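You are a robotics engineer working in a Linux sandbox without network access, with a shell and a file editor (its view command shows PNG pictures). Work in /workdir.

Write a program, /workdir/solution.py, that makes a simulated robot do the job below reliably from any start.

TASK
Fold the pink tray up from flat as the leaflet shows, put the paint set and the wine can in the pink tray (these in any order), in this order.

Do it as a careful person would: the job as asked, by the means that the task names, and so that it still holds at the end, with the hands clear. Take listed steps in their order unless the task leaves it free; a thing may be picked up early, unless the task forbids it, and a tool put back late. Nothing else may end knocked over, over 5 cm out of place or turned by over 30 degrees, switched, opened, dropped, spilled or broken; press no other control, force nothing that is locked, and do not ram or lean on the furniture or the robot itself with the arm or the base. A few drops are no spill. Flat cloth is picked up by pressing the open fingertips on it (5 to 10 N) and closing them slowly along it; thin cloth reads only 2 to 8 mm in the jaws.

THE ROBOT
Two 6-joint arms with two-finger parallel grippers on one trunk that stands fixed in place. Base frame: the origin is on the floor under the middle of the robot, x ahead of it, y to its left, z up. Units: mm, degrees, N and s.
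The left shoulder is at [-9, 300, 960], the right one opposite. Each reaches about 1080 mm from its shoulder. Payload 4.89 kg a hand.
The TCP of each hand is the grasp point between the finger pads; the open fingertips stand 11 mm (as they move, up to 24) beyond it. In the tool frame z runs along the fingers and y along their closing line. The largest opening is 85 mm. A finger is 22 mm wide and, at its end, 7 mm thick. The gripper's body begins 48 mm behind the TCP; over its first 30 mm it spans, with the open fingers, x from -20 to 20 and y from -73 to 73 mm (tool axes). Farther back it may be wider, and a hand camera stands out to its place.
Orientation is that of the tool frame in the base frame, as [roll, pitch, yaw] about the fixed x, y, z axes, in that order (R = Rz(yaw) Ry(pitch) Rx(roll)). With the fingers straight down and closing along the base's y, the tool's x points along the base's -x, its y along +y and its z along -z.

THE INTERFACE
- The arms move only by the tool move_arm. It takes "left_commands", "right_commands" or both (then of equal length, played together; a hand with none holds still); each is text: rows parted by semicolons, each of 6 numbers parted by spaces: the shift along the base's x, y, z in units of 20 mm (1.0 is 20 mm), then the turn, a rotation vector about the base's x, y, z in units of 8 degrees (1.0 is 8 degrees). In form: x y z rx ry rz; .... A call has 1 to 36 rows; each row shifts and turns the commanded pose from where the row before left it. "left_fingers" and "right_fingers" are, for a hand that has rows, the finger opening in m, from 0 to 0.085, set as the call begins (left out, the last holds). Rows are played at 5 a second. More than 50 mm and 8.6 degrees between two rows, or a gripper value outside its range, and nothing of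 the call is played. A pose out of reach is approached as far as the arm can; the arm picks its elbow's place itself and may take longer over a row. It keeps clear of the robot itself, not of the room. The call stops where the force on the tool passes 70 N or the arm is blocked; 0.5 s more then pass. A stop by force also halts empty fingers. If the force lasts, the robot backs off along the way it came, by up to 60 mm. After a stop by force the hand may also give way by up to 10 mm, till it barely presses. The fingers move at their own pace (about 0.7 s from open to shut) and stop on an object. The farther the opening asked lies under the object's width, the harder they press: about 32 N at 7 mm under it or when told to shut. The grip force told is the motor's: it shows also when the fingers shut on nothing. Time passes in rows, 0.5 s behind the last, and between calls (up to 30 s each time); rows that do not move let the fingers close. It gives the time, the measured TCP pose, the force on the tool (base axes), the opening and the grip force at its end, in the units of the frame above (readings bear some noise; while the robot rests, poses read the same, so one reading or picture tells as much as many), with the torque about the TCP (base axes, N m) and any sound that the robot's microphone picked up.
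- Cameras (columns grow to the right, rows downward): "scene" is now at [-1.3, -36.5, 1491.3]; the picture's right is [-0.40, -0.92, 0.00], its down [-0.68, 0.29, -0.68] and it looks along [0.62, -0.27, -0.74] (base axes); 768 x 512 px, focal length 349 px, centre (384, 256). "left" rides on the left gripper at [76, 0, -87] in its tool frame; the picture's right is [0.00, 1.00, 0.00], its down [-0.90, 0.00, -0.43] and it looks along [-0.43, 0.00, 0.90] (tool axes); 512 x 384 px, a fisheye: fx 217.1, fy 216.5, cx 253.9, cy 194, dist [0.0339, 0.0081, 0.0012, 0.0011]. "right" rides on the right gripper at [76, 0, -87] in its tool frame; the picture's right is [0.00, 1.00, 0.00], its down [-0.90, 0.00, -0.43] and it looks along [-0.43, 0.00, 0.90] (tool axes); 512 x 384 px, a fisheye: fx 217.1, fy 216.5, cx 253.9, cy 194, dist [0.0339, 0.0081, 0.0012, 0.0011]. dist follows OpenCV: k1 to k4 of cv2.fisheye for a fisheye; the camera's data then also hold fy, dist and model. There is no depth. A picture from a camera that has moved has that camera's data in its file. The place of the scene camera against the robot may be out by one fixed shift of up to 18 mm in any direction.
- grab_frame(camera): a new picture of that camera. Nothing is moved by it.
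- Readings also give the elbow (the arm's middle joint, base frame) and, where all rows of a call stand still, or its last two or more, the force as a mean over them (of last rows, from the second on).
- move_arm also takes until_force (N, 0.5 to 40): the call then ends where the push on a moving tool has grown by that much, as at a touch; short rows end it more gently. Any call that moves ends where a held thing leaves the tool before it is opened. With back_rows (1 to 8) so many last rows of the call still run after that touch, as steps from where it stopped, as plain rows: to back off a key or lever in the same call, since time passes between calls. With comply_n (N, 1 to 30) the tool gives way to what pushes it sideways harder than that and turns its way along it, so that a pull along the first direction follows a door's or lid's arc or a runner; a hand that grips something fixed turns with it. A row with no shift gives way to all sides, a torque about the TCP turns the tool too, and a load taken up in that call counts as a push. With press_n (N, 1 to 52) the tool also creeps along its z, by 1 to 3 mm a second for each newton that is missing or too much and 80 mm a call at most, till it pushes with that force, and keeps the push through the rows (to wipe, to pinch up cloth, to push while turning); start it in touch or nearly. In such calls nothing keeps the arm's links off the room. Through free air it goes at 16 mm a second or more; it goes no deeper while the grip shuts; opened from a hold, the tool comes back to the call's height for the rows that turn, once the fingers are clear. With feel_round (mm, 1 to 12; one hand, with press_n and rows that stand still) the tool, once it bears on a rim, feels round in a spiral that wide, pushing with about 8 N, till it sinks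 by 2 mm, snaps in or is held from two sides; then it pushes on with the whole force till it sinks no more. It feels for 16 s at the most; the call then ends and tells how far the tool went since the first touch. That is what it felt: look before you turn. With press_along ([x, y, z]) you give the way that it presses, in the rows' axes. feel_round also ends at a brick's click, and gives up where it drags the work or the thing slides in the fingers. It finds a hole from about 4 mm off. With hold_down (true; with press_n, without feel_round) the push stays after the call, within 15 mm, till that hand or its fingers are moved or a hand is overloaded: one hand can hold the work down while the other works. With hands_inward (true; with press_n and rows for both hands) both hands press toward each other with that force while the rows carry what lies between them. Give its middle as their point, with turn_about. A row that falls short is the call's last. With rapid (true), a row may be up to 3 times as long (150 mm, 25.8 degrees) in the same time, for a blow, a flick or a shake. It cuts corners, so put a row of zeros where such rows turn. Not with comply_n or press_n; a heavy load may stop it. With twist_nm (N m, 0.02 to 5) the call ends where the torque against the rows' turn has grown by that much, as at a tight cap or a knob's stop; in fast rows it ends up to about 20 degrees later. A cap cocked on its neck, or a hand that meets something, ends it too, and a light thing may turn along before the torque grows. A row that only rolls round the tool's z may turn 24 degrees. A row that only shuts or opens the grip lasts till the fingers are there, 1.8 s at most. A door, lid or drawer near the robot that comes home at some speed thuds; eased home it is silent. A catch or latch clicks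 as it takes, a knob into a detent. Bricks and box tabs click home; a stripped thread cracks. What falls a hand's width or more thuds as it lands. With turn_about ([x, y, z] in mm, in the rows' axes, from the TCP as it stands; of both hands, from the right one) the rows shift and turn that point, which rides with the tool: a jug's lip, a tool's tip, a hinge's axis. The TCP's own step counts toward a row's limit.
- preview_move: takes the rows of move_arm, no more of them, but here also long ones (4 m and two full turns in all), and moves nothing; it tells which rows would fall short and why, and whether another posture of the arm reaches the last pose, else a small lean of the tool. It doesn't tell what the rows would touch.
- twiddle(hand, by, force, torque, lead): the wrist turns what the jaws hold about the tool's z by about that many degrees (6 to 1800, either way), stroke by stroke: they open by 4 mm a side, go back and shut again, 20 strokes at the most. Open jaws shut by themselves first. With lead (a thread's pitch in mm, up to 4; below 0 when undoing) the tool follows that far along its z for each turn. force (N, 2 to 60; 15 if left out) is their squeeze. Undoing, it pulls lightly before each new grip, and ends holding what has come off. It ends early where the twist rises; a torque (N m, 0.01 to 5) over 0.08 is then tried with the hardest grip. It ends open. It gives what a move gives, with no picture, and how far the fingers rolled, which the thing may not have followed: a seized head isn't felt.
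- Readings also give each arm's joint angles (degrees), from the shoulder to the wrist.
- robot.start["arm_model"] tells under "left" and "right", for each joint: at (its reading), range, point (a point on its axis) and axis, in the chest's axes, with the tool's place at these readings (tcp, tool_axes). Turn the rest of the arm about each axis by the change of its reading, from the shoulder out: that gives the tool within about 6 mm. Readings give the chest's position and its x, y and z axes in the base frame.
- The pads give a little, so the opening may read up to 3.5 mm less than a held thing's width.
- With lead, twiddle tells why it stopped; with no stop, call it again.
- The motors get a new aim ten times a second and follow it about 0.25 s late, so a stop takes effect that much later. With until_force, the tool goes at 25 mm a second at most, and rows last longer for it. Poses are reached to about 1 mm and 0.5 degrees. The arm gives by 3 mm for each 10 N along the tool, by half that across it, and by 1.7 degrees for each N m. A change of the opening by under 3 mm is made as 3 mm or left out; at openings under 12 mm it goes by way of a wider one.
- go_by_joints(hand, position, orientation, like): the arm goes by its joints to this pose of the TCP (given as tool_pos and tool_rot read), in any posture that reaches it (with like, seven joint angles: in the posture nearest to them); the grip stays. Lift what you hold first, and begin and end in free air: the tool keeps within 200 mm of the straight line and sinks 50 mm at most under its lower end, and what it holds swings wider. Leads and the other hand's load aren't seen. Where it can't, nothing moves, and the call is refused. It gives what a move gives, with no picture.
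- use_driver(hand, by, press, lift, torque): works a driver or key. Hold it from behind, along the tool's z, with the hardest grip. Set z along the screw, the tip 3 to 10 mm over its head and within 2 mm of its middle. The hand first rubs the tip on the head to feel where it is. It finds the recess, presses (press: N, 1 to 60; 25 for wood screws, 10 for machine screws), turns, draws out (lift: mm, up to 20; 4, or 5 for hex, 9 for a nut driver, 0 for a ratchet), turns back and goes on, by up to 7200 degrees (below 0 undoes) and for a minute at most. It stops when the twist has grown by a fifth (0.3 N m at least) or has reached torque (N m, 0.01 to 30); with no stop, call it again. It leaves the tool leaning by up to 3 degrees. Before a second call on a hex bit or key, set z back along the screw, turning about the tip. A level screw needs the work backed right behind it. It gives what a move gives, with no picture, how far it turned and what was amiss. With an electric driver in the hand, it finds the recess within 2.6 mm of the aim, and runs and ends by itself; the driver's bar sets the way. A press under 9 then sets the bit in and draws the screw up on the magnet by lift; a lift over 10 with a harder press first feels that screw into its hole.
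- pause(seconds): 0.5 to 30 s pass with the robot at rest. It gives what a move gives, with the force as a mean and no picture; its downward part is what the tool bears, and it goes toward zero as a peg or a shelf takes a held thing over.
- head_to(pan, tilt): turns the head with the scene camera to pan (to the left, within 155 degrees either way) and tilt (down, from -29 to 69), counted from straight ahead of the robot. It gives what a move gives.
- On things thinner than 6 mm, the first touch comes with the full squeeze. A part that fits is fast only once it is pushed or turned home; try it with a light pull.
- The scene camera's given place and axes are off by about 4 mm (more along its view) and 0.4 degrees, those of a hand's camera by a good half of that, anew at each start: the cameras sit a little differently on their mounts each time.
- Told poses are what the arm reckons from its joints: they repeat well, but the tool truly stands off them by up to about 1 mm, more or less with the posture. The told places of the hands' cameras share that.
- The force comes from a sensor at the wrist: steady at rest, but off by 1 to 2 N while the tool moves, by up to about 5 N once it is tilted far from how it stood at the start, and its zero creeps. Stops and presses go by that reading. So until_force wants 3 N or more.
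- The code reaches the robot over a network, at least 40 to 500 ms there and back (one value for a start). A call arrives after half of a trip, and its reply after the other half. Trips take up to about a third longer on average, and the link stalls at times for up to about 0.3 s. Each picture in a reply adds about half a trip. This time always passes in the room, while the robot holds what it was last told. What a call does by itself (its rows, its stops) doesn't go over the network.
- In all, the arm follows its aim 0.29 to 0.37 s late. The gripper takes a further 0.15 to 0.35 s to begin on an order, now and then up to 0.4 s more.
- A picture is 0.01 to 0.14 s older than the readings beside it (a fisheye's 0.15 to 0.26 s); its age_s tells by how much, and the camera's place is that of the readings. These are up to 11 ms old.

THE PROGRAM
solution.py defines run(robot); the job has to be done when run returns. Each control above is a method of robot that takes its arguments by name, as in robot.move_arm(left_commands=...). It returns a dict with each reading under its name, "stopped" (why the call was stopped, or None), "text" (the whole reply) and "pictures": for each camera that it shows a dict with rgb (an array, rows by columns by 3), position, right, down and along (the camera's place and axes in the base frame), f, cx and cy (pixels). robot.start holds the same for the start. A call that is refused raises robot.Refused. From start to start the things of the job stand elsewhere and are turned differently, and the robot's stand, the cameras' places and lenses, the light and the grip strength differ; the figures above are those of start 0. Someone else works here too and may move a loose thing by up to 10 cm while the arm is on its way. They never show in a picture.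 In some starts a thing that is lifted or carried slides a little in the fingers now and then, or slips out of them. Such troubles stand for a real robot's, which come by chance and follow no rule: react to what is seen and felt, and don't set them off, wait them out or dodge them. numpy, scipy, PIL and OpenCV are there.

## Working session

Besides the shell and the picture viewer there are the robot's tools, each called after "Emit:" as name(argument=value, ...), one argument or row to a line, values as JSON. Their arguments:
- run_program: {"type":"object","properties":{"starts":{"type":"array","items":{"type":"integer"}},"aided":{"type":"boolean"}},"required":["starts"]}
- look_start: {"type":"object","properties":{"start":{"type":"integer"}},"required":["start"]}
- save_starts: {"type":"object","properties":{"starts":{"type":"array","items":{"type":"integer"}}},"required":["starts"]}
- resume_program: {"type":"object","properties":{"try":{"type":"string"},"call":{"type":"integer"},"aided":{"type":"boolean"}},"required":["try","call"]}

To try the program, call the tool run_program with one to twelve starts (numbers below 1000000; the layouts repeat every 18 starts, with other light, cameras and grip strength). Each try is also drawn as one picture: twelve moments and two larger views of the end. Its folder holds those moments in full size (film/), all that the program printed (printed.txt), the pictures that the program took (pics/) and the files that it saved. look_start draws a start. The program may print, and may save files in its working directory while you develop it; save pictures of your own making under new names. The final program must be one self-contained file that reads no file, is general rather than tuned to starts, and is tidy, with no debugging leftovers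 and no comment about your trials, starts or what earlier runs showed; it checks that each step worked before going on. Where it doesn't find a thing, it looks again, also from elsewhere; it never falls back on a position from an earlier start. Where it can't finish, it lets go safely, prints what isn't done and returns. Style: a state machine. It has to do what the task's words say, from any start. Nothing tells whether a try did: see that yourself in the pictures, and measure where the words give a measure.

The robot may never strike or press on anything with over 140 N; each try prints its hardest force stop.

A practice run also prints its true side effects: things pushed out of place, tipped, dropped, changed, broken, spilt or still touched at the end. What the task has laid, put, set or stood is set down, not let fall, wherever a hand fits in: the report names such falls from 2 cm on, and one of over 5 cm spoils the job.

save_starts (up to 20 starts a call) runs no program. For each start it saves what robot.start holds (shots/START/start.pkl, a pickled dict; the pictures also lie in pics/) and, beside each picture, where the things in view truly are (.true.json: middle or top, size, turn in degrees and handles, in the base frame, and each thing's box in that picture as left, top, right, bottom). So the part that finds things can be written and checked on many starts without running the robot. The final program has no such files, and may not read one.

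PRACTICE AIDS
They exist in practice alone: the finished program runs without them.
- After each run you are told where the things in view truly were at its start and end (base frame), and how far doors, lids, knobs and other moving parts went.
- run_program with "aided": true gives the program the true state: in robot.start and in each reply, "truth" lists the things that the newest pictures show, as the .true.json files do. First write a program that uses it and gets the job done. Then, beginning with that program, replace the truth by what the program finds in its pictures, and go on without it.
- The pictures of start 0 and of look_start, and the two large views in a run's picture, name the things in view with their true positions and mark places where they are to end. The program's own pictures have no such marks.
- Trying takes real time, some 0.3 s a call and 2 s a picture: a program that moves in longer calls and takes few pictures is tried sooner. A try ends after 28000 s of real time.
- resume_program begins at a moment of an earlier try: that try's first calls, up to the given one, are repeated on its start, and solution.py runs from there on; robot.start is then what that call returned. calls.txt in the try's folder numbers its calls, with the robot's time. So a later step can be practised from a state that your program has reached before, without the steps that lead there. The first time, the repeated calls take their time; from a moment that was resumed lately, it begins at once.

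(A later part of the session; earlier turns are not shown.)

View /tmp/all0.png

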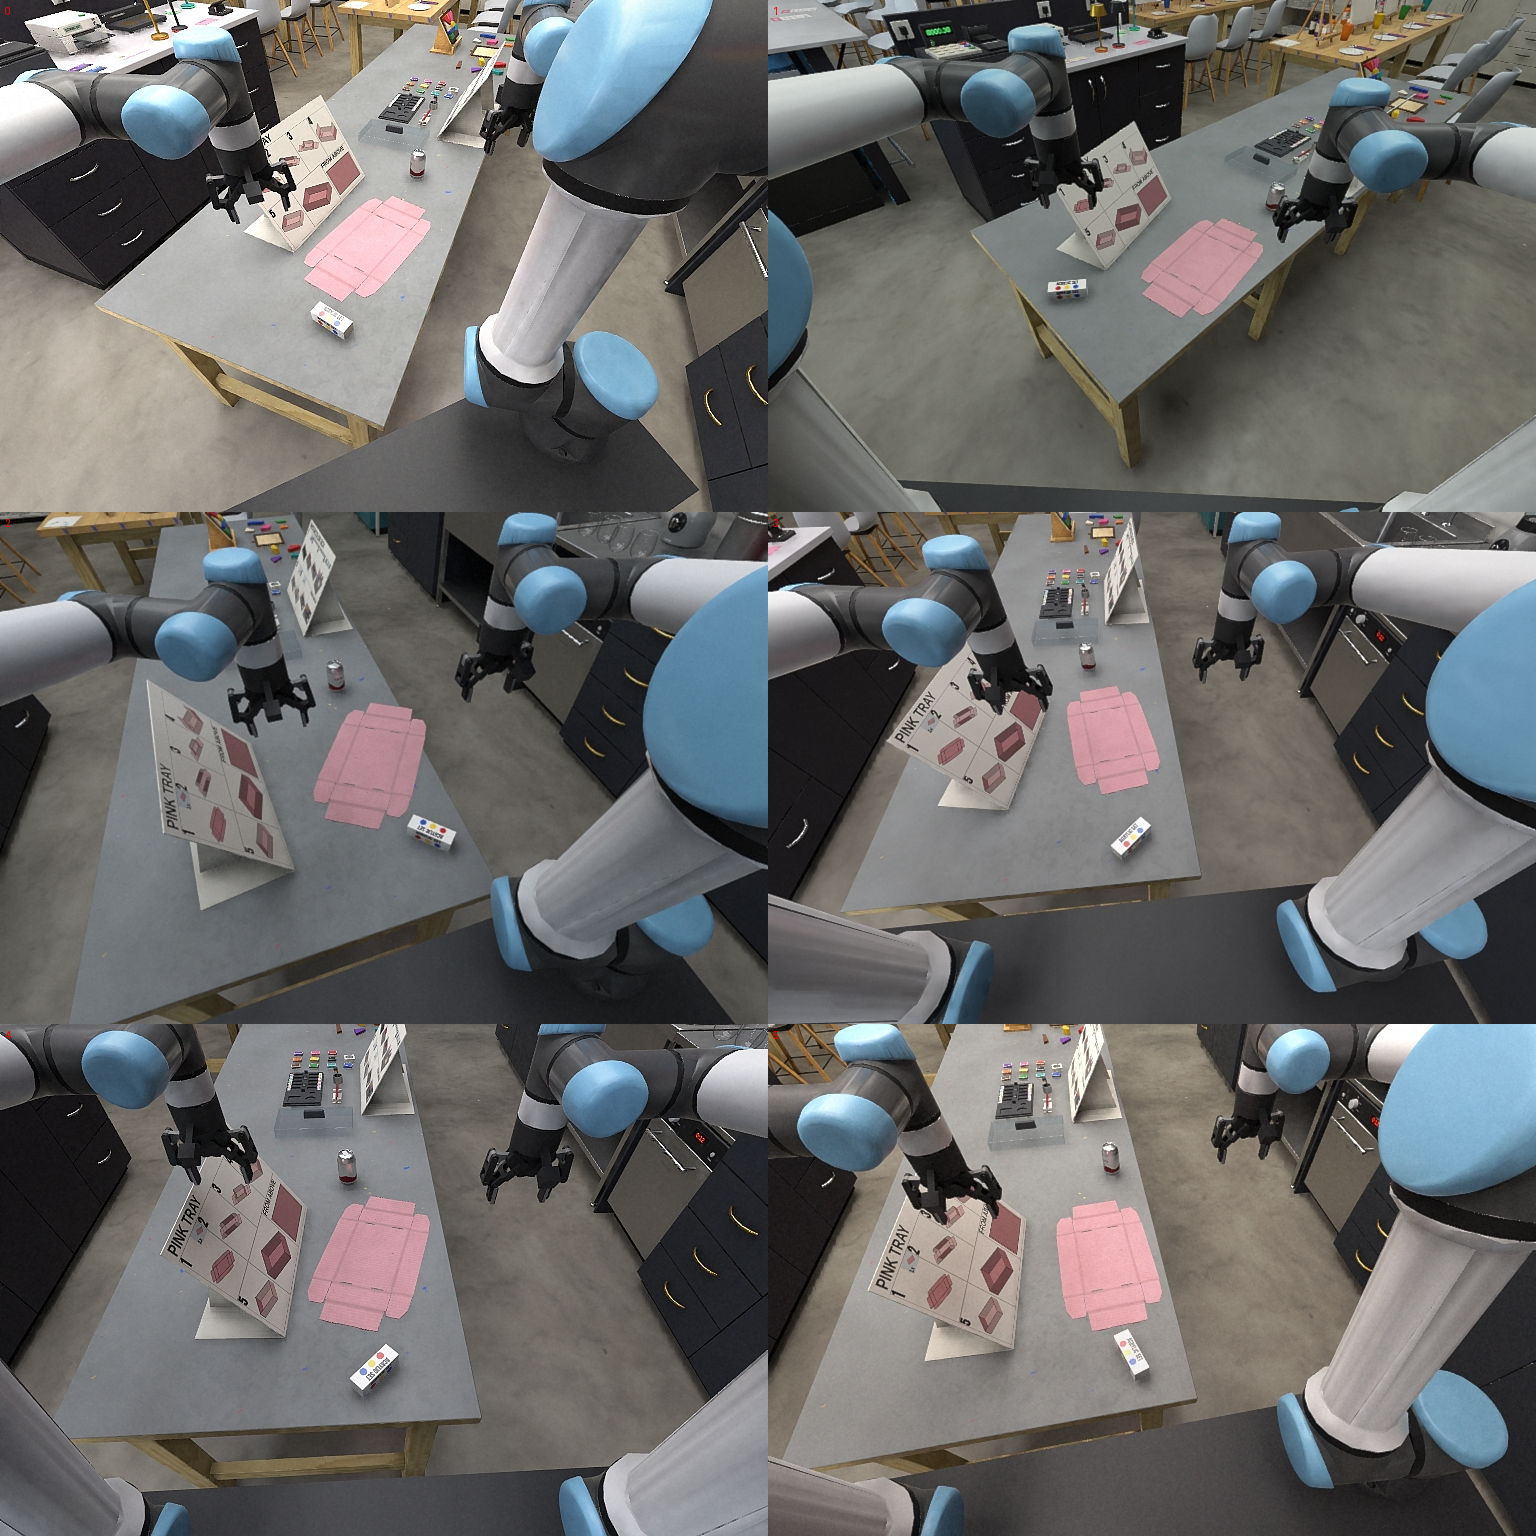

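View /tmp/all1.png

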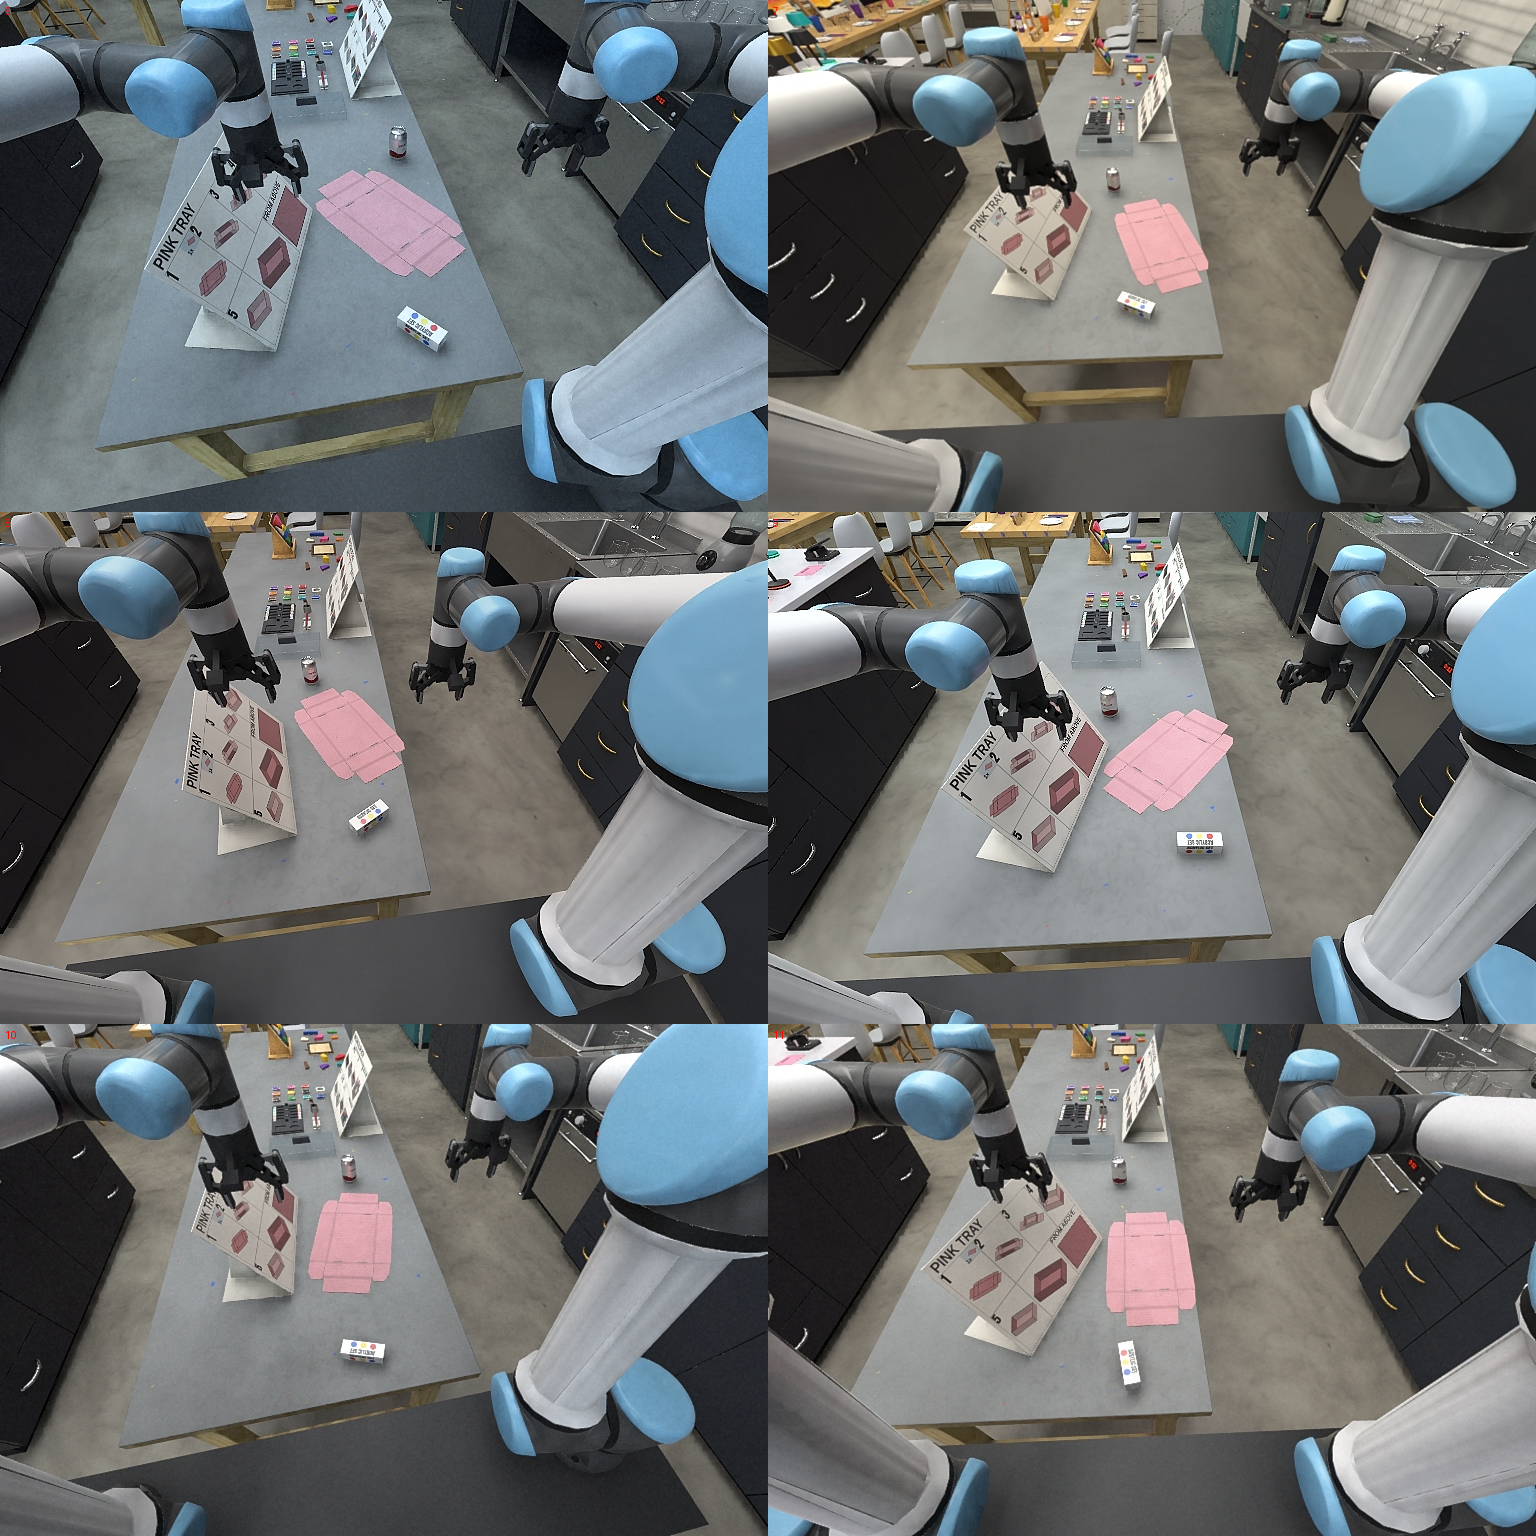

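View /tmp/all2.png

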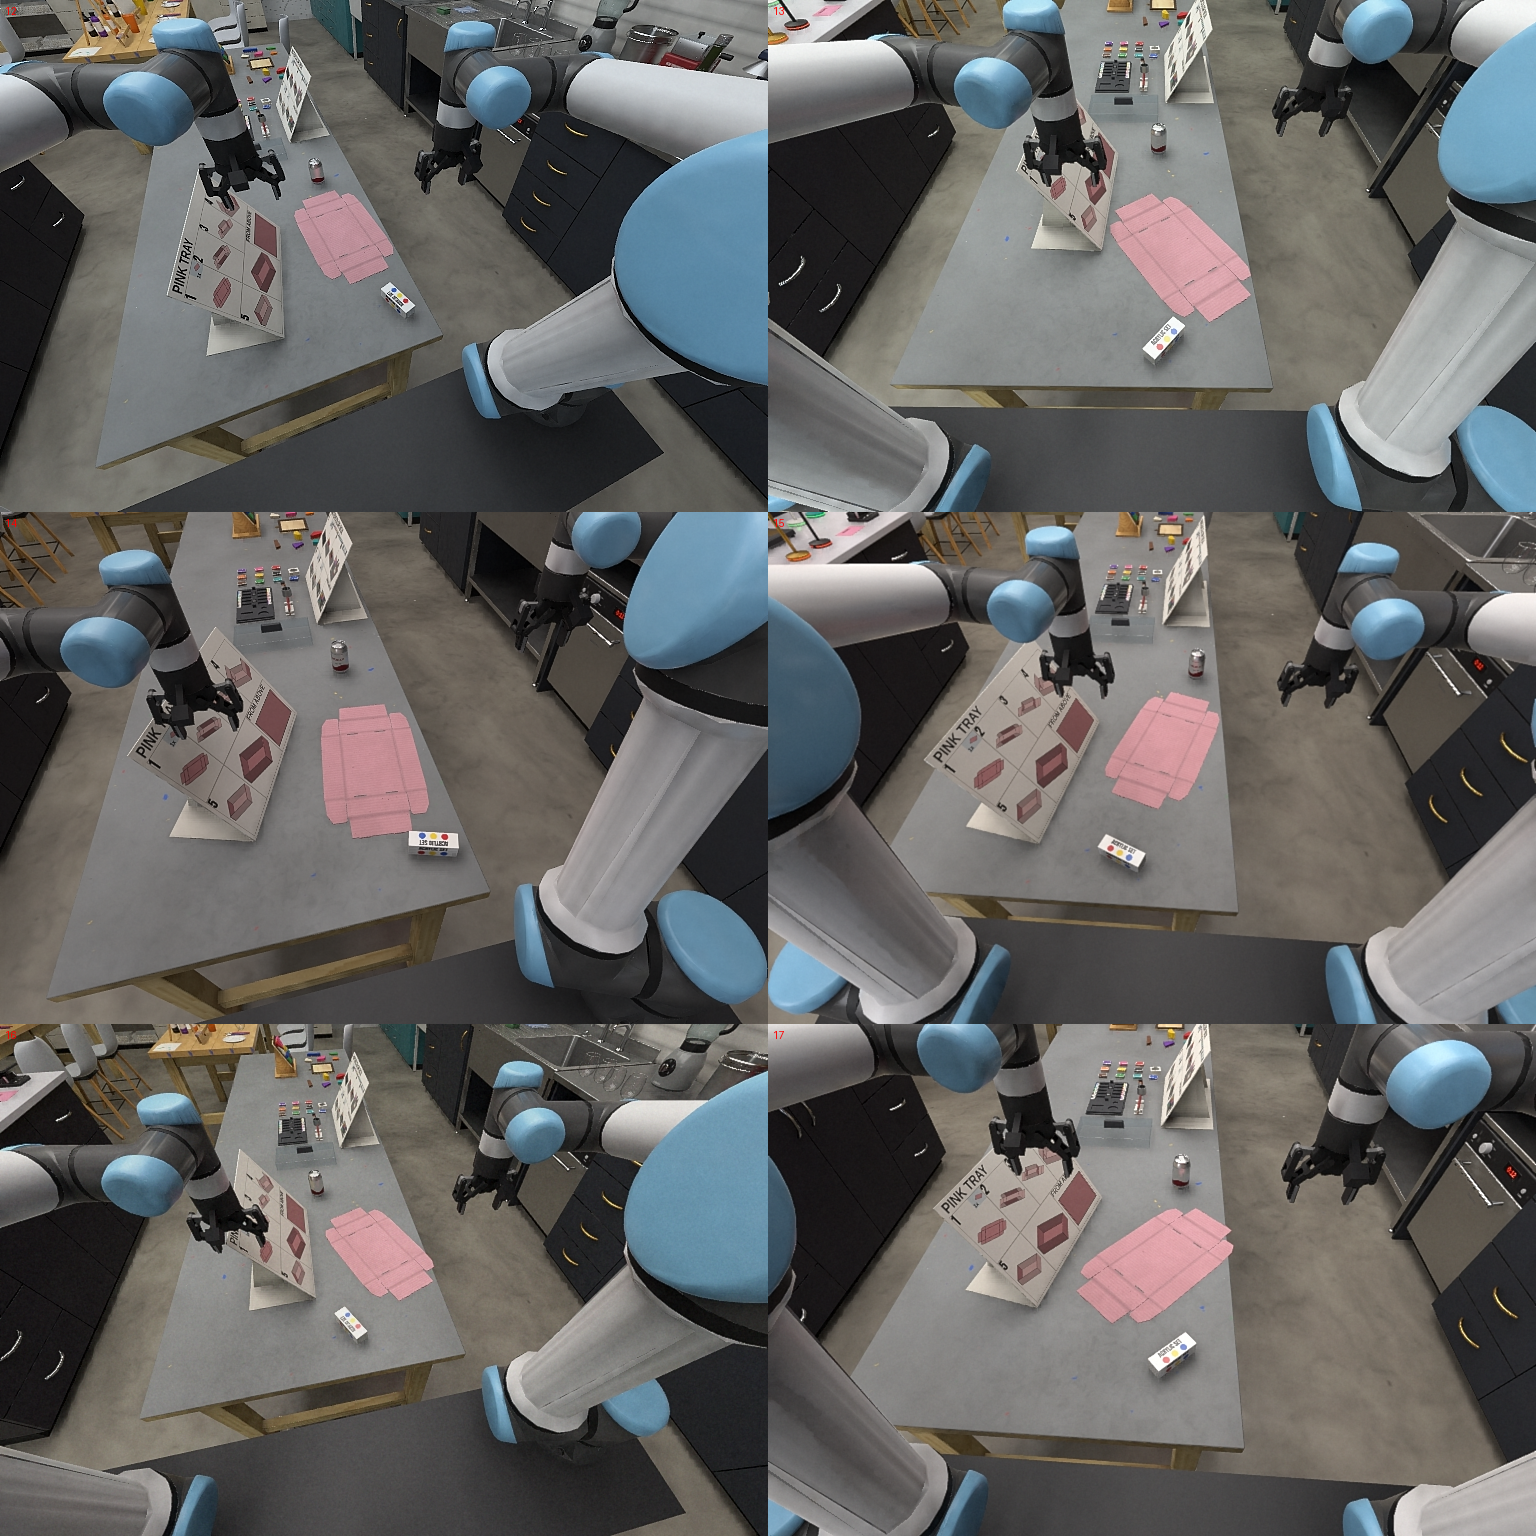

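```bash
mkdir -p /workdir/dev; cd /workdir/dev; cat > lib.py <<'E'
import numpy as np, cv2, math, pickle
from scipy.spatial.transform import Rotation as Rot

def unit(v):
    v=np.asarray(v,float); return v/np.linalg.norm(v)
def frame(z,y):
    z=unit(z); y=np.asarray(y,float); y=unit(y-z*(y@z)); return np.column_stack([np.cross(y,z),y,z])
def frame_x(z,x):
    z=unit(z); x=np.asarray(x,float); x=unit(x-z*(x@z)); return np.column_stack([x,np.cross(z,x),z])
def rot(axis,deg): return Rot.from_rotvec(unit(axis)*math.radians(deg)).as_matrix()
Z=np.array([0,0,1.])
class Bot:
    def __init__(s,robot):
        s.r=robot; s.last=dict(robot.start); s.truth={}; s.note(robot.start); s.n=0
    def note(s,d):
        s.last={**s.last,**d}
        t=d.get('truth')
        if t:
            if isinstance(t,dict): t=t.get('things',t)
            for x in t: s.truth[x['name']]=x
        return d
    def p(s,h): return np.array(s.last[h+'_tool_pos'],float)
    def R(s,h): return Rot.from_euler('xyz',s.last[h+'_tool_rot'],degrees=True).as_matrix()
    def F(s,h): return np.array(s.last[h+'_ft_force'],float)
    def gap(s,h): return s.last[h+'_finger_gap']
    def rows(s,h,way,mm=30,deg=7):
        p,R=s.p(h),s.R(h); out=[]
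        for q,Q in way:
            q=np.asarray(q,float); Q=R if Q is None else Q
            w=Rot.from_matrix(Q@R.T).as_rotvec(degrees=True)
            n=max(1,math.ceil(np.linalg.norm(q-p)/mm-1e-6),math.ceil(np.linalg.norm(w)/deg-1e-6))
            out+= [np.r_[(q-p)/n/20,w/n/8]]*n
            p,R=q,Q
        return out
    def play(s,rows,fingers={},**kw):
        n=max(len(r) for r in rows.values())
        for i in range(0,n,36):
            a={}
            m=min(36,n-i)
            for h,r in rows.items():
                r=list(r[i:i+m]); r+=[np.zeros(6)]*(m-len(r))
                a[h+'_commands']='; '.join(' '.join('%.4f'%v for v in x) for x in r)
                if h in fingers and i==0: a[h+'_fingers']=fingers[h]/1000
            d=s.note(s.r.move_arm(**a,**kw))
            if d['stopped']: print('   STOP',d['stopped']); break
        return d
    def go(s,h,p,R=None,mm=30,deg=7,gap=None,**kw):
        return s.path(h,[(p,R)],mm,deg,gap,**kw)
    def path(s,h,way,mm=30,deg=7,gap=None,**kw):
        return s.play({h:s.rows(h,way,mm,deg)},{} if gap is None else {h:gap},**kw)
    def grip(s,h,gap,n=4):
        return s.play({h:[np.zeros(6)]*n},{h:gap})
    def pic(s,c):
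        return s.note(s.r.grab_frame(camera=c))['pictures'][c]
    def show(s,h,tag=''):
        print(tag,h,'t',s.last['clock'],'p',s.last[h+'_tool_pos'],'r',s.last[h+'_tool_rot'],'F',s.last[h+'_ft_force'],'gap',s.gap(h),s.last[h+'_finger_force'])
    def hinges(s):
        print('   ',{n[10:]:t['now'] for n,t in s.truth.items() if 'now' in t},s.truth['pink tray']['centre'],s.truth['pink tray']['yaw'],s.truth['pink tray']['tilt'])
CAM_P=np.array([76,0,-87.]); 
CAM_R=np.column_stack([[0,1,0],unit([-0.903,0,-0.43]),unit([-0.43,0,0.903])])
def tool_for_cam(pos,along,right):
    a=unit(along); r=np.asarray(right,float); r=unit(r-a*(r@a)); C=np.column_stack([r,np.cross(a,r),a])
    R=C@CAM_R.T
    return np.asarray(pos,float)-R@CAM_P,R
E
cat > e1.py <<'E'
def run(robot):
    b=Bot(robot)
    print(robot.start.keys()); print(robot.start['truth'])
    T=b.truth['pink tray']; c=np.array(T['centre']); a=math.radians(T['yaw'])
    d=b.go('left',b.p('left')+[-150,150,100]); print(d['text']); print(d.keys(), d['pictures'].keys())
    for dx,h in [(0,300),(-120,190),(120,190)]:
        p,R=tool_for_cam(c+[dx-40,0,h],[0.15,0,-1],[0,1,0])
        d=b.go('right',p,R); b.show('right'); print(p)
        b.pic('right')
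    b.pic('scene')
    b.go('right',[600,-50,1050],frame([0,0,-1],[0,1,0]))
    for dx in [-90,90]:
        p,R=tool_for_cam(np.array([674+dx,272,873])+230*np.array([0,-0.81,0.59]),[0,0.81,-0.59],[-1,0,0])
        d=b.go('right',p,R); b.show('right'); print(p)
        b.pic('right')
    print(d['text'])
E
cat lib.py e1.py > ../solution.py
```

```text
(no output)
```

Emit:
run_program(
  starts=[4],
  aided=true,
)

```text
start 4: the program ran to its end; ended at 21 s after 13 calls; force stops 0; side effects: none; picture: runs/002_start4/film.png
truly, at the start (base frame, mm): pink tray middle [696.0, -11.0, 741.0], turned 163.0 degrees; paint set middle [368.0, -4.0, 758.0], turned 134.0 degrees; pink tray inside top [694.0, -15.0, 742.0], turned 163.0 degrees; wine can middle [999.0, 54.0, 787.0], turned 112.0 degrees; leaflet middle [674.0, 272.0, 873.0], turned -2.0 degrees; pink tray right front ear middle [589.0, 121.0, 741.0], turned to -0.0 degrees (shut 90.0, open 0.0); pink tray back wall middle [668.0, -104.0, 741.0], turned to -0.0 degrees (shut 90.0, open 0.0); pink tray right back ear middle [534.0, -62.0, 741.0], turned to -0.0 degrees (shut 90.0, open 0.0); pink tray front wall middle [723.0, 82.0, 741.0], turned to -0.0 degrees (shut 90.0, open 0.0); pink tray left back ear middle [802.0, -142.0, 741.0], turned to -0.0 degrees (shut 90.0, open 0.0); pink tray right outer wall middle [564.0, 29.0, 741.0], turned to 0.0 degrees (shut 90.0, open 0.0); pink tray right wall top middle [537.0, 37.0, 741.0], turned to -0.0 degrees (shut 90.0, open 0.0); pink tray right inner wall middle [511.0, 45.0, 741.0], turned to -0.0 degrees (shut 90.0, open 0.0); pink tray left front ear middle [857.0, 41.0, 741.0], turned to -0.0 degrees (shut 90.0, open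 0.0); pink tray left outer wall middle [827.0, -50.0, 741.0], turned to 0.0 degrees (shut 90.0, open 0.0); pink tray left wall top middle [854.0, -58.0, 741.0], turned to -0.0 degrees (shut 90.0, open 0.0)
truly, at the end (base frame, mm): pink tray middle [696.0, -11.0, 741.0], turned 163.0 degrees; paint set middle [368.0, -4.0, 758.0], turned 134.0 degrees; pink tray inside top [694.0, -15.0, 742.0], turned 163.0 degrees; wine can middle [999.0, 54.0, 787.0], turned 112.0 degrees; leaflet middle [674.0, 272.0, 873.0], turned -2.0 degrees; pink tray front wall middle [723.0, 82.0, 741.0], turned to -0.0 degrees (shut 90.0, open 0.0); pink tray left front ear middle [857.0, 41.0, 741.0], turned to -0.0 degrees (shut 90.0, open 0.0); pink tray right front ear middle [589.0, 121.0, 741.0], turned to -0.0 degrees (shut 90.0, open 0.0); pink tray left outer wall middle [827.0, -50.0, 741.0], turned to 0.0 degrees (shut 90.0, open 0.0); pink tray right outer wall middle [564.0, 29.0, 741.0], turned to 0.0 degrees (shut 90.0, open 0.0); pink tray left wall top middle [854.0, -58.0, 741.0], turned to -0.0 degrees (shut 90.0, open 0.0); pink tray right wall top middle [537.0, 37.0, 741.0], turned to -0.0 degrees (shut 90.0, open 0.0); pink tray left inner wall middle [881.0, -66.0, 741.0], turned to -0.0 degrees (shut 90.0, open 0.0); pink tray right inner wall middle [511.0, 45.0, 741.0], turned to -0.0 degrees (shut 90.0, open 0.0); pink tray back wall middle [668.0, -104.0, 741.0], turned to -0.0 degrees (shut 90.0, open 0.0); pink tray left back ear middle [802.0, -142.0, 741.0], turned to -0.0 degrees (shut 90.0, open 0.0)
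truly, parts that move: pink tray right front ear turns from 90 (shut) to 0 (open) degrees: -0 at the start, -0 to -0 on the way, -0 at the end; pink tray back wall turns from 90 (shut) to 0 (open) degrees: -0 at the start, -0 to -0 on the way, -0 at the end; pink tray right back ear turns from 90 (shut) to 0 (open) degrees: -0 at the start, -0 to -0 on the way, -0 at the end; pink tray front wall turns from 90 (shut) to 0 (open) degrees: -0 at the start, -0 to -0 on the way, -0 at the end; pink tray left back ear turns from 90 (shut) to 0 (open) degrees: -0 at the start, -0 to -0 on the way, -0 at the end; pink tray right outer wall turns from 90 (shut) to 0 (open) degrees: 0 at the start, 0 to 0 on the way, 0 at the end; pink tray right wall top turns from 90 (shut) to 0 (open) degrees: -0 at the start, -0 to -0 on the way, -0 at the end; pink tray right inner wall turns from 90 (shut) to 0 (open) degrees: -0 at the start, -0 to -0 on the way, -0 at the end
[-17.6, -12.5, 0.0, 102.8, 90.3, 89.9, -17.6]
left_elbow: [-26.2, 385.0, 1375.1]
right_tool_pos: [574.0, -275.0, 1011.8]
right_tool_rot: [-180.0, 0.0, -180.0]
right_ft_force: [0.1, -0.1, -0.2]
right_moment: [0.01, 0.03, 0.0]
right_finger_gap: 85.2
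right_finger_force: 0.1
right_joint angles: [1.2, 6.3, 0.0, 102.8, 109.1, 90.0, 1.2]
right_elbow: [106.9, -412.1, 1382.0]
left joints allow a turn about the tool's z of: [150.0, -190.0]
chest position: [-0.1, 0.0, 960.0]
chest axes: [[1.0, 0.0001, -0.0001], [-0.0001, 1.0, 0.0], [0.0001, 0.0, 1.0]]
head pan, tilt: [-2.6, 50.7]
dict_keys(['stopped', 'text', 'clock', 'left_tool_pos', 'left_tool_rot', 'left_ft_force', 'left_moment', 'left_finger_gap', 'left_finger_force', 'left_joint angles', 'left_elbow', 'right_tool_pos', 'right_tool_rot', 'right_ft_force', 'right_moment', 'right_finger_gap', 'right_finger_force', 'right_joint angles', 'right_elbow', "left joints allow a turn about the tool's z of", 'chest position', 'chest axes', 'head pan, tilt', 'truth', 'pictures']) dict_keys([])
 right t 5.6 p [703.4, -10.9, 935.6] r [-179.7, -16.8, -180.0] F [0.2, 0.2, -0.2] gap 85.2 0.0
[703.36683778 -11.         935.63690077]
 right t 8.0 p [583.6, -10.6, 826.3] r [179.7, -16.8, -179.9] F [0.6, -0.1, -0.4] gap 85.2 0.0
[583.36683778 -11.         825.63690077]
 right t 10.7 p [806.5, -12.8, 824.8] r [179.7, -16.9, -179.9] F [0.2, 0.5, 0.0] gap 85.2 0.1
[823.36683778 -11.         825.63690077]
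 right t 18.0 p [584.6, 195.4, 968.0] r [180.0, 28.4, -90.1] F [0.1, -0.1, 0.2] gap 85.2 0.1
[584.         193.97991738 968.44506873]
 right t 20.3 p [763.5, 193.4, 968.8] r [179.9, 28.5, -90.1] F [0.6, 0.0, 0.4] gap 85.2 0.1
[764.         193.97991738 968.44506873]
clock: 20.3
left_tool_pos: [482.3, 412.8, 1131.6]
left_tool_rot: [180.0, 0.1, 180.0]
left_ft_force: [-0.1, 0.3, -0.4]
left_moment: [-0.04, -0.01, 0.01]
left_finger_gap: 85.2
left_finger_force: 0.1
left_joint angles: [-17.5, -12.5, 0.0, 102.7, 90.3, 90.0, -17.5]
left_elbow: [-25.0, 386.0, 1374.9]
right_tool_pos: [763.5, 193.4, 968.8]
right_tool_rot: [179.9, 28.5, -90.1]
right_ft_force: [0.6, 0.0, 0.4]
right_moment: [-0.04, 0.05, 0.03]
right_finger_gap: 85.2
right_finger_force: 0.1
right_joint angles: [26.4, 58.7, 0.0, 34.6, 106.8, 64.7, -60.5]
right_elbow: [381.9, -253.0, 1181.0]
right joints allow a turn about the tool's z of: [230.0, -110.0]
chest position: [0.0, 0.0, 960.0]
chest axes: [[1.0, 0.0, -0.0001], [0.0, 1.0, 0.0], [0.0001, 0.0, 1.0]]
head pan, tilt: [-2.6, 50.7]
```

```bash
cd /workdir/runs/002_start4; ls -R . | head -50; cat calls.txt | cut -c1-200; python3 -c "
from PIL import Image
import glob
f=sorted(glob.glob('pics/*right.png'));print(f)
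ims=[Image.open(x).convert('RGB').resize((1024,768),Image.LANCZOS) for x in f[-2:]]
M=Image.new('RGB',(2048,768));[M.paste(im,(i*1024,0)) for i,im in enumerate(ims)];M.save('/tmp/a.png')
ims=[Image.open(x).convert('RGB').resize((1024,768),Image.LANCZOS) for x in f[-5:-3]]
M=Image.new('RGB',(2048,768));[M.paste(im,(i*1024,0)) for i,im in enumerate(ims)];M.save('/tmp/b.png')
"
```

```text
.:
calls.txt
film
film.png
pics
printed.txt
solution.py

./film:
00_0s.png
01_0s.png
02_6s.png
03_6s.png
04_11s.png
05_11s.png
06_11s.png
07_11s.png
08_18s.png
09_18s.png
10_21s.png
11_21s.png

./pics:
000_left.json
000_left.png
000_right.json
000_right.png
000_scene.json
000_scene.png
004_right.json
004_right.png
006_right.json
006_right.png
009_right.json
009_right.png
010_scene.json
010_scene.png
014_right.json
014_right.png
016_right.json
016_right.png
1 2.6 s move_arm
2 5.6 s move_arm
3 5.8 s grab_frame
4 8.0 s move_arm
5 8.2 s grab_frame
6 10.7 s move_arm
7 10.9 s grab_frame
8 11.1 s grab_frame
9 14.4 s move_arm
10 18.0 s move_arm
11 18.1 s grab_frame
12 20.3 s move_arm
13 20.4 s grab_frame
['pics/000_right.png', 'pics/004_right.png', 'pics/006_right.png', 'pics/009_right.png', 'pics/014_right.png', 'pics/016_right.png']
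```

View /tmp/a.png

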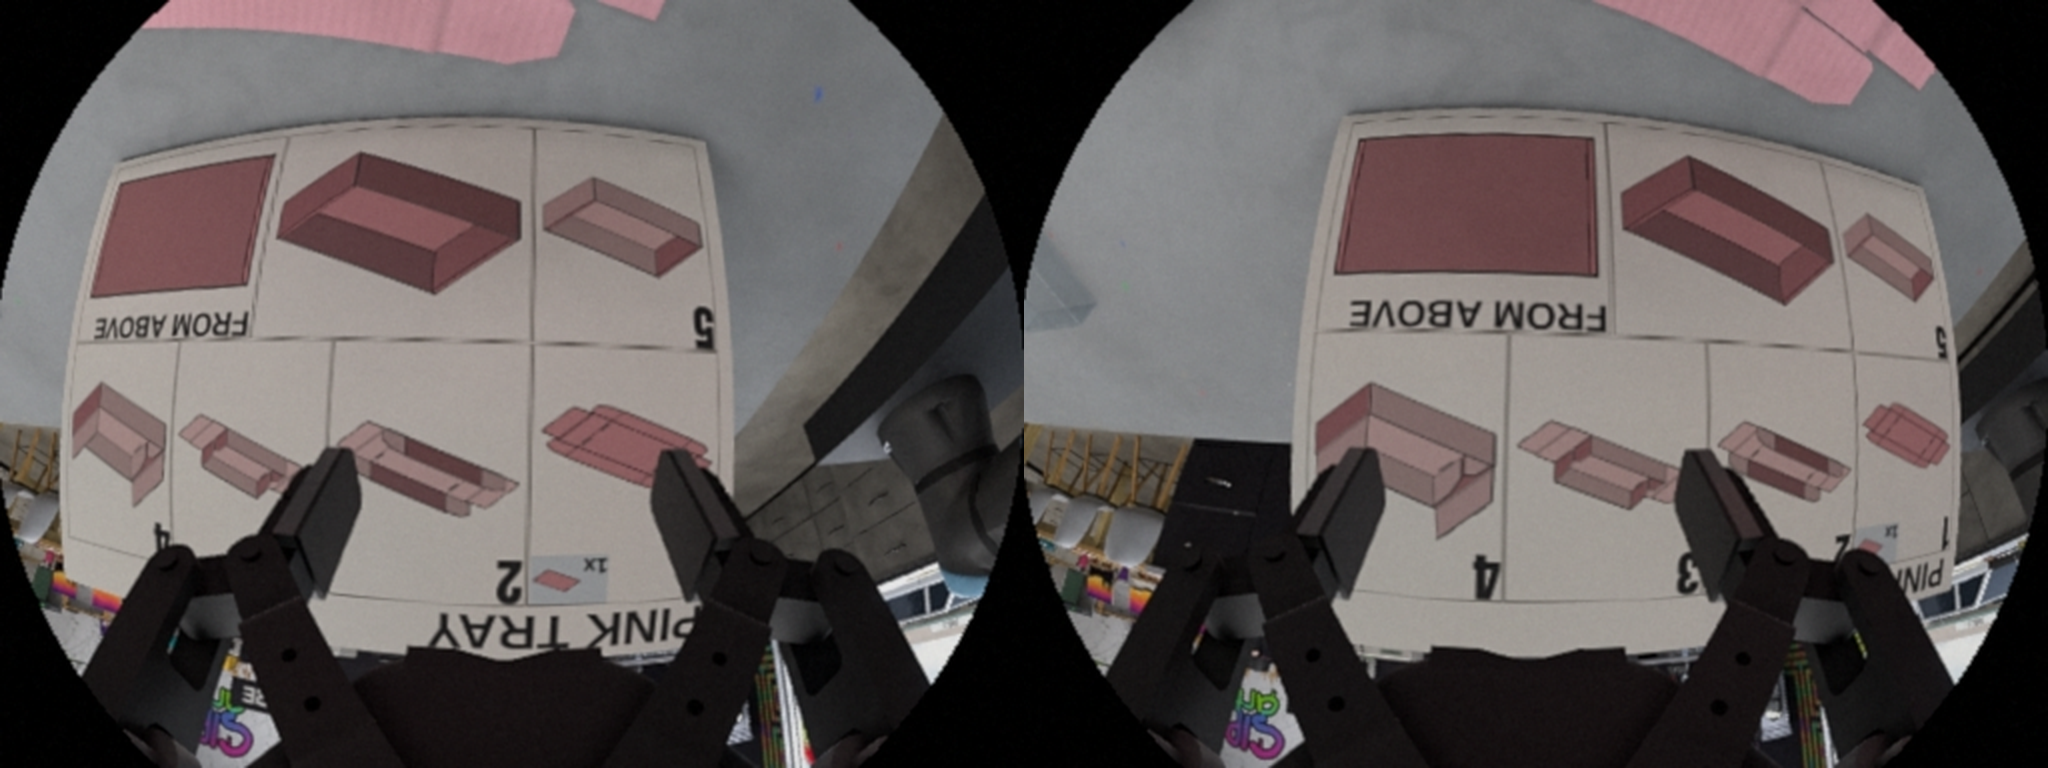

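View /tmp/b.png

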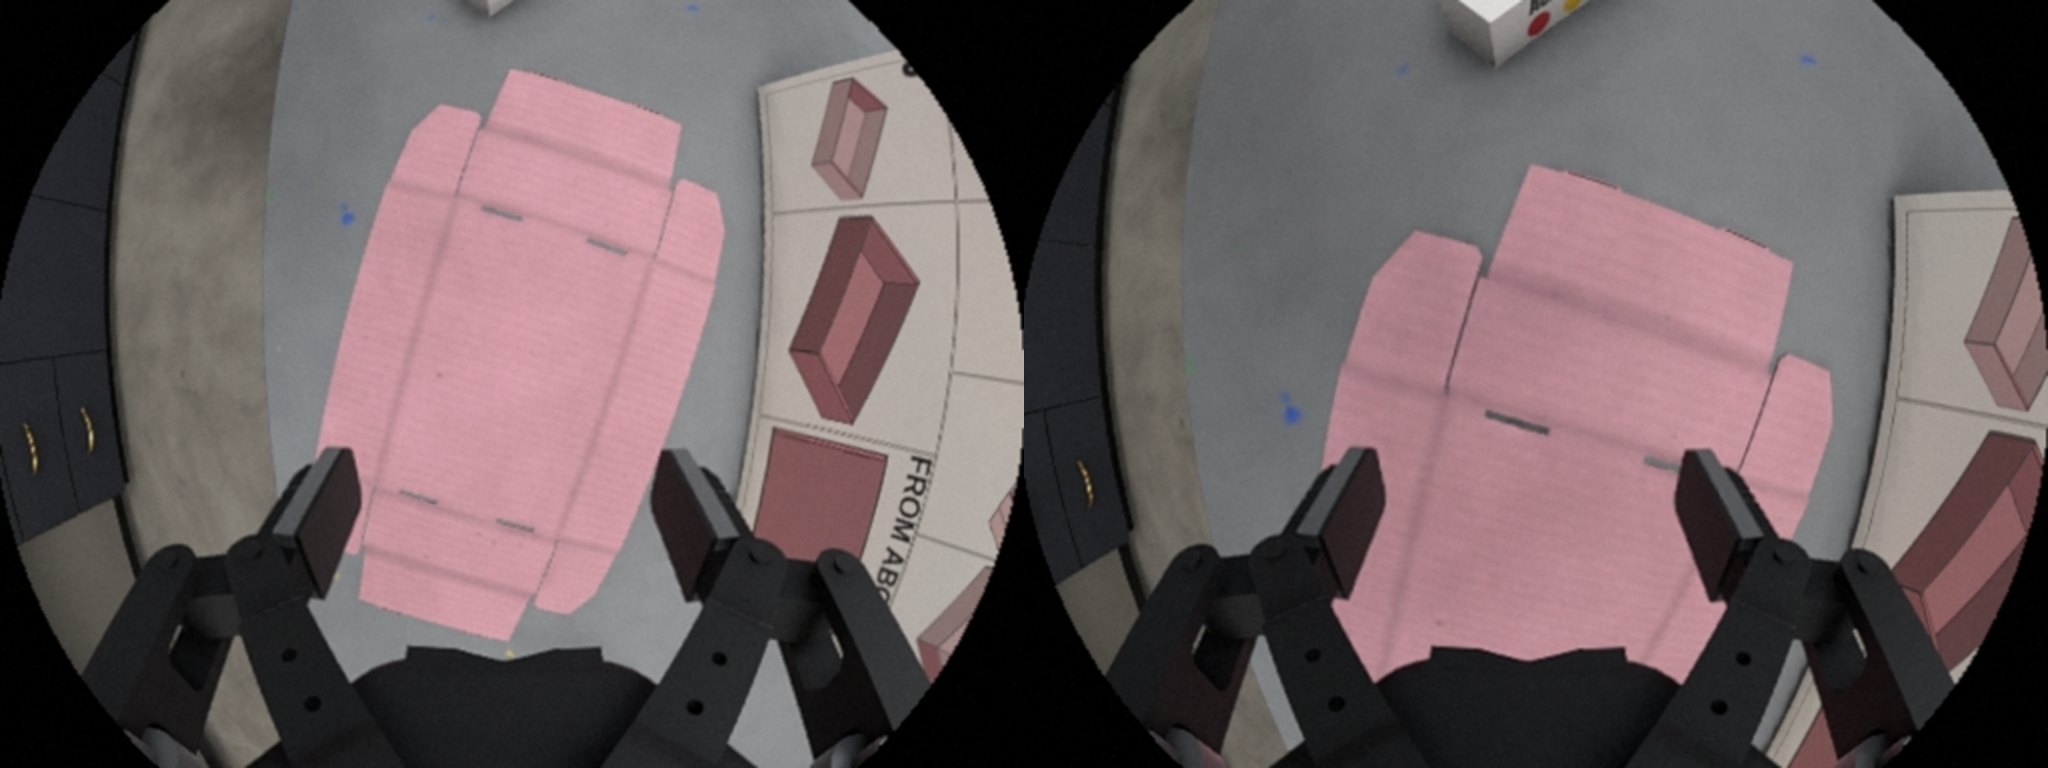

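```bash
cd /workdir/dev; cat > vis.py <<'E'
import numpy as np, cv2, json, math
from PIL import Image
def load(path):
    c=json.load(open(path.replace('.png','.json')))
    c={k:(np.array(v) if isinstance(v,list) else v) for k,v in c.items()}
    c['rgb']=np.array(Image.open(path).convert('RGB')); return c
def project(c,P):
    d=np.asarray(P,float)-c['position']
    x,y,z=d@c['right'],d@c['down'],d@c['along']
    if c.get('model')=='fisheye':
        r=np.hypot(x,y)+1e-9; t=np.arctan2(r,z); k=c['dist']; t2=t*t
        td=t*(1+t2*(k[0]+t2*(k[1]+t2*(k[2]+t2*k[3]))))
        return np.stack([c['cx']+c['f']*td*x/r,c['cy']+c['fy']*td*y/r],-1)
    z=np.maximum(z,1e-6)
    return np.stack([c['cx']+c['f']*x/z,c['cy']+c['f']*y/z],-1)
def rectify(c,o,u,v,ur,vr,s=1):
    U,V=np.meshgrid(np.arange(ur[0],ur[1],1/s),np.arange(vr[1],vr[0],-1/s))
    P=np.asarray(o,float)+U[...,None]*u+V[...,None]*v
    m=project(c,P).astype(np.float32)
    return cv2.remap(c['rgb'],m[...,0],m[...,1],cv2.INTER_CUBIC)
E
python3 -c "
from vis import *
a=math.radians(163);u=np.array([math.cos(a),math.sin(a),0]);v=np.array([-u[1],u[0],0])
out=[]
for n,ur in [('004',(-240,240)),]:
    c=load(f'../runs/002_start4/pics/{n}_right.png')
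    im=rectify(c,[696,-11,741.5],u,v,ur,(-140,140),3)
    for x in range(-240,240,20):
        cv2.line(im,((x+240)*3,0),((x+240)*3,10),(255,255,0));cv2.putText(im,str(x),((x+240)*3,22),0,0.35,(255,255,0))
    for y in range(-140,140,20):
        cv2.line(im,(0,(140-y)*3),(10,(140-y)*3),(255,255,0));cv2.putText(im,str(y),(12,(140-y)*3),0,0.35,(255,255,0))
    Image.fromarray(im).save('/tmp/a.png')
"
python3 - <<'E'
import json,math,numpy as np,collections
acc=collections.defaultdict(list)
for s in range(18):
    T={}
    for c in ['scene','left','right']:
        for t in json.load(open(f'/workdir/shots/{s}/pics/000_{c}.true.json'))['things']: T[t['name']]=t
    c=np.array(T['pink tray']['centre']);a=math.radians(T['pink tray']['yaw']);u=np.array([math.cos(a),math.sin(a),0]);v=np.array([-u[1],u[0],0])
    for n,t in T.items():
        if 'pivot' in t:
            f=lambda p:[(np.array(p)-c)@u,(np.array(p)-c)@v]
            acc[n].append(f(t['pivot'])+f(t['centre']))
for n,a in acc.items(): print(n,np.round(np.mean(a,0),1),len(a))
E
```

```text
pink tray right inner wall [167.7   0.4 193.4   0.2] 8
pink tray right wall top [1.629e+02 1.000e-01 1.653e+02 3.000e-01] 11
pink tray right outer wall [110.7   0.3 137.    0.3] 13
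pink tray right front ear [108.6 -97.3 140.3 -95.2] 15
pink tray left back ear [-108.5   97.2 -140.3   95.2] 17
pink tray right back ear [108.1  97.6 139.8  95.7] 13
pink tray back wall [-0.1 70.9 -0.1 97.1] 18
pink tray left inner wall [-167.6   -0.5 -193.3   -0.5] 13
pink tray left wall top [-162.8   -0.5 -165.4   -0.4] 16
pink tray left outer wall [-110.9   -0.4 -136.9   -0.4] 17
pink tray front wall [  0.1 -71.1   0.5 -97.2] 17
pink tray left front ear [-108.1  -97.7 -139.8  -95.8] 15
```

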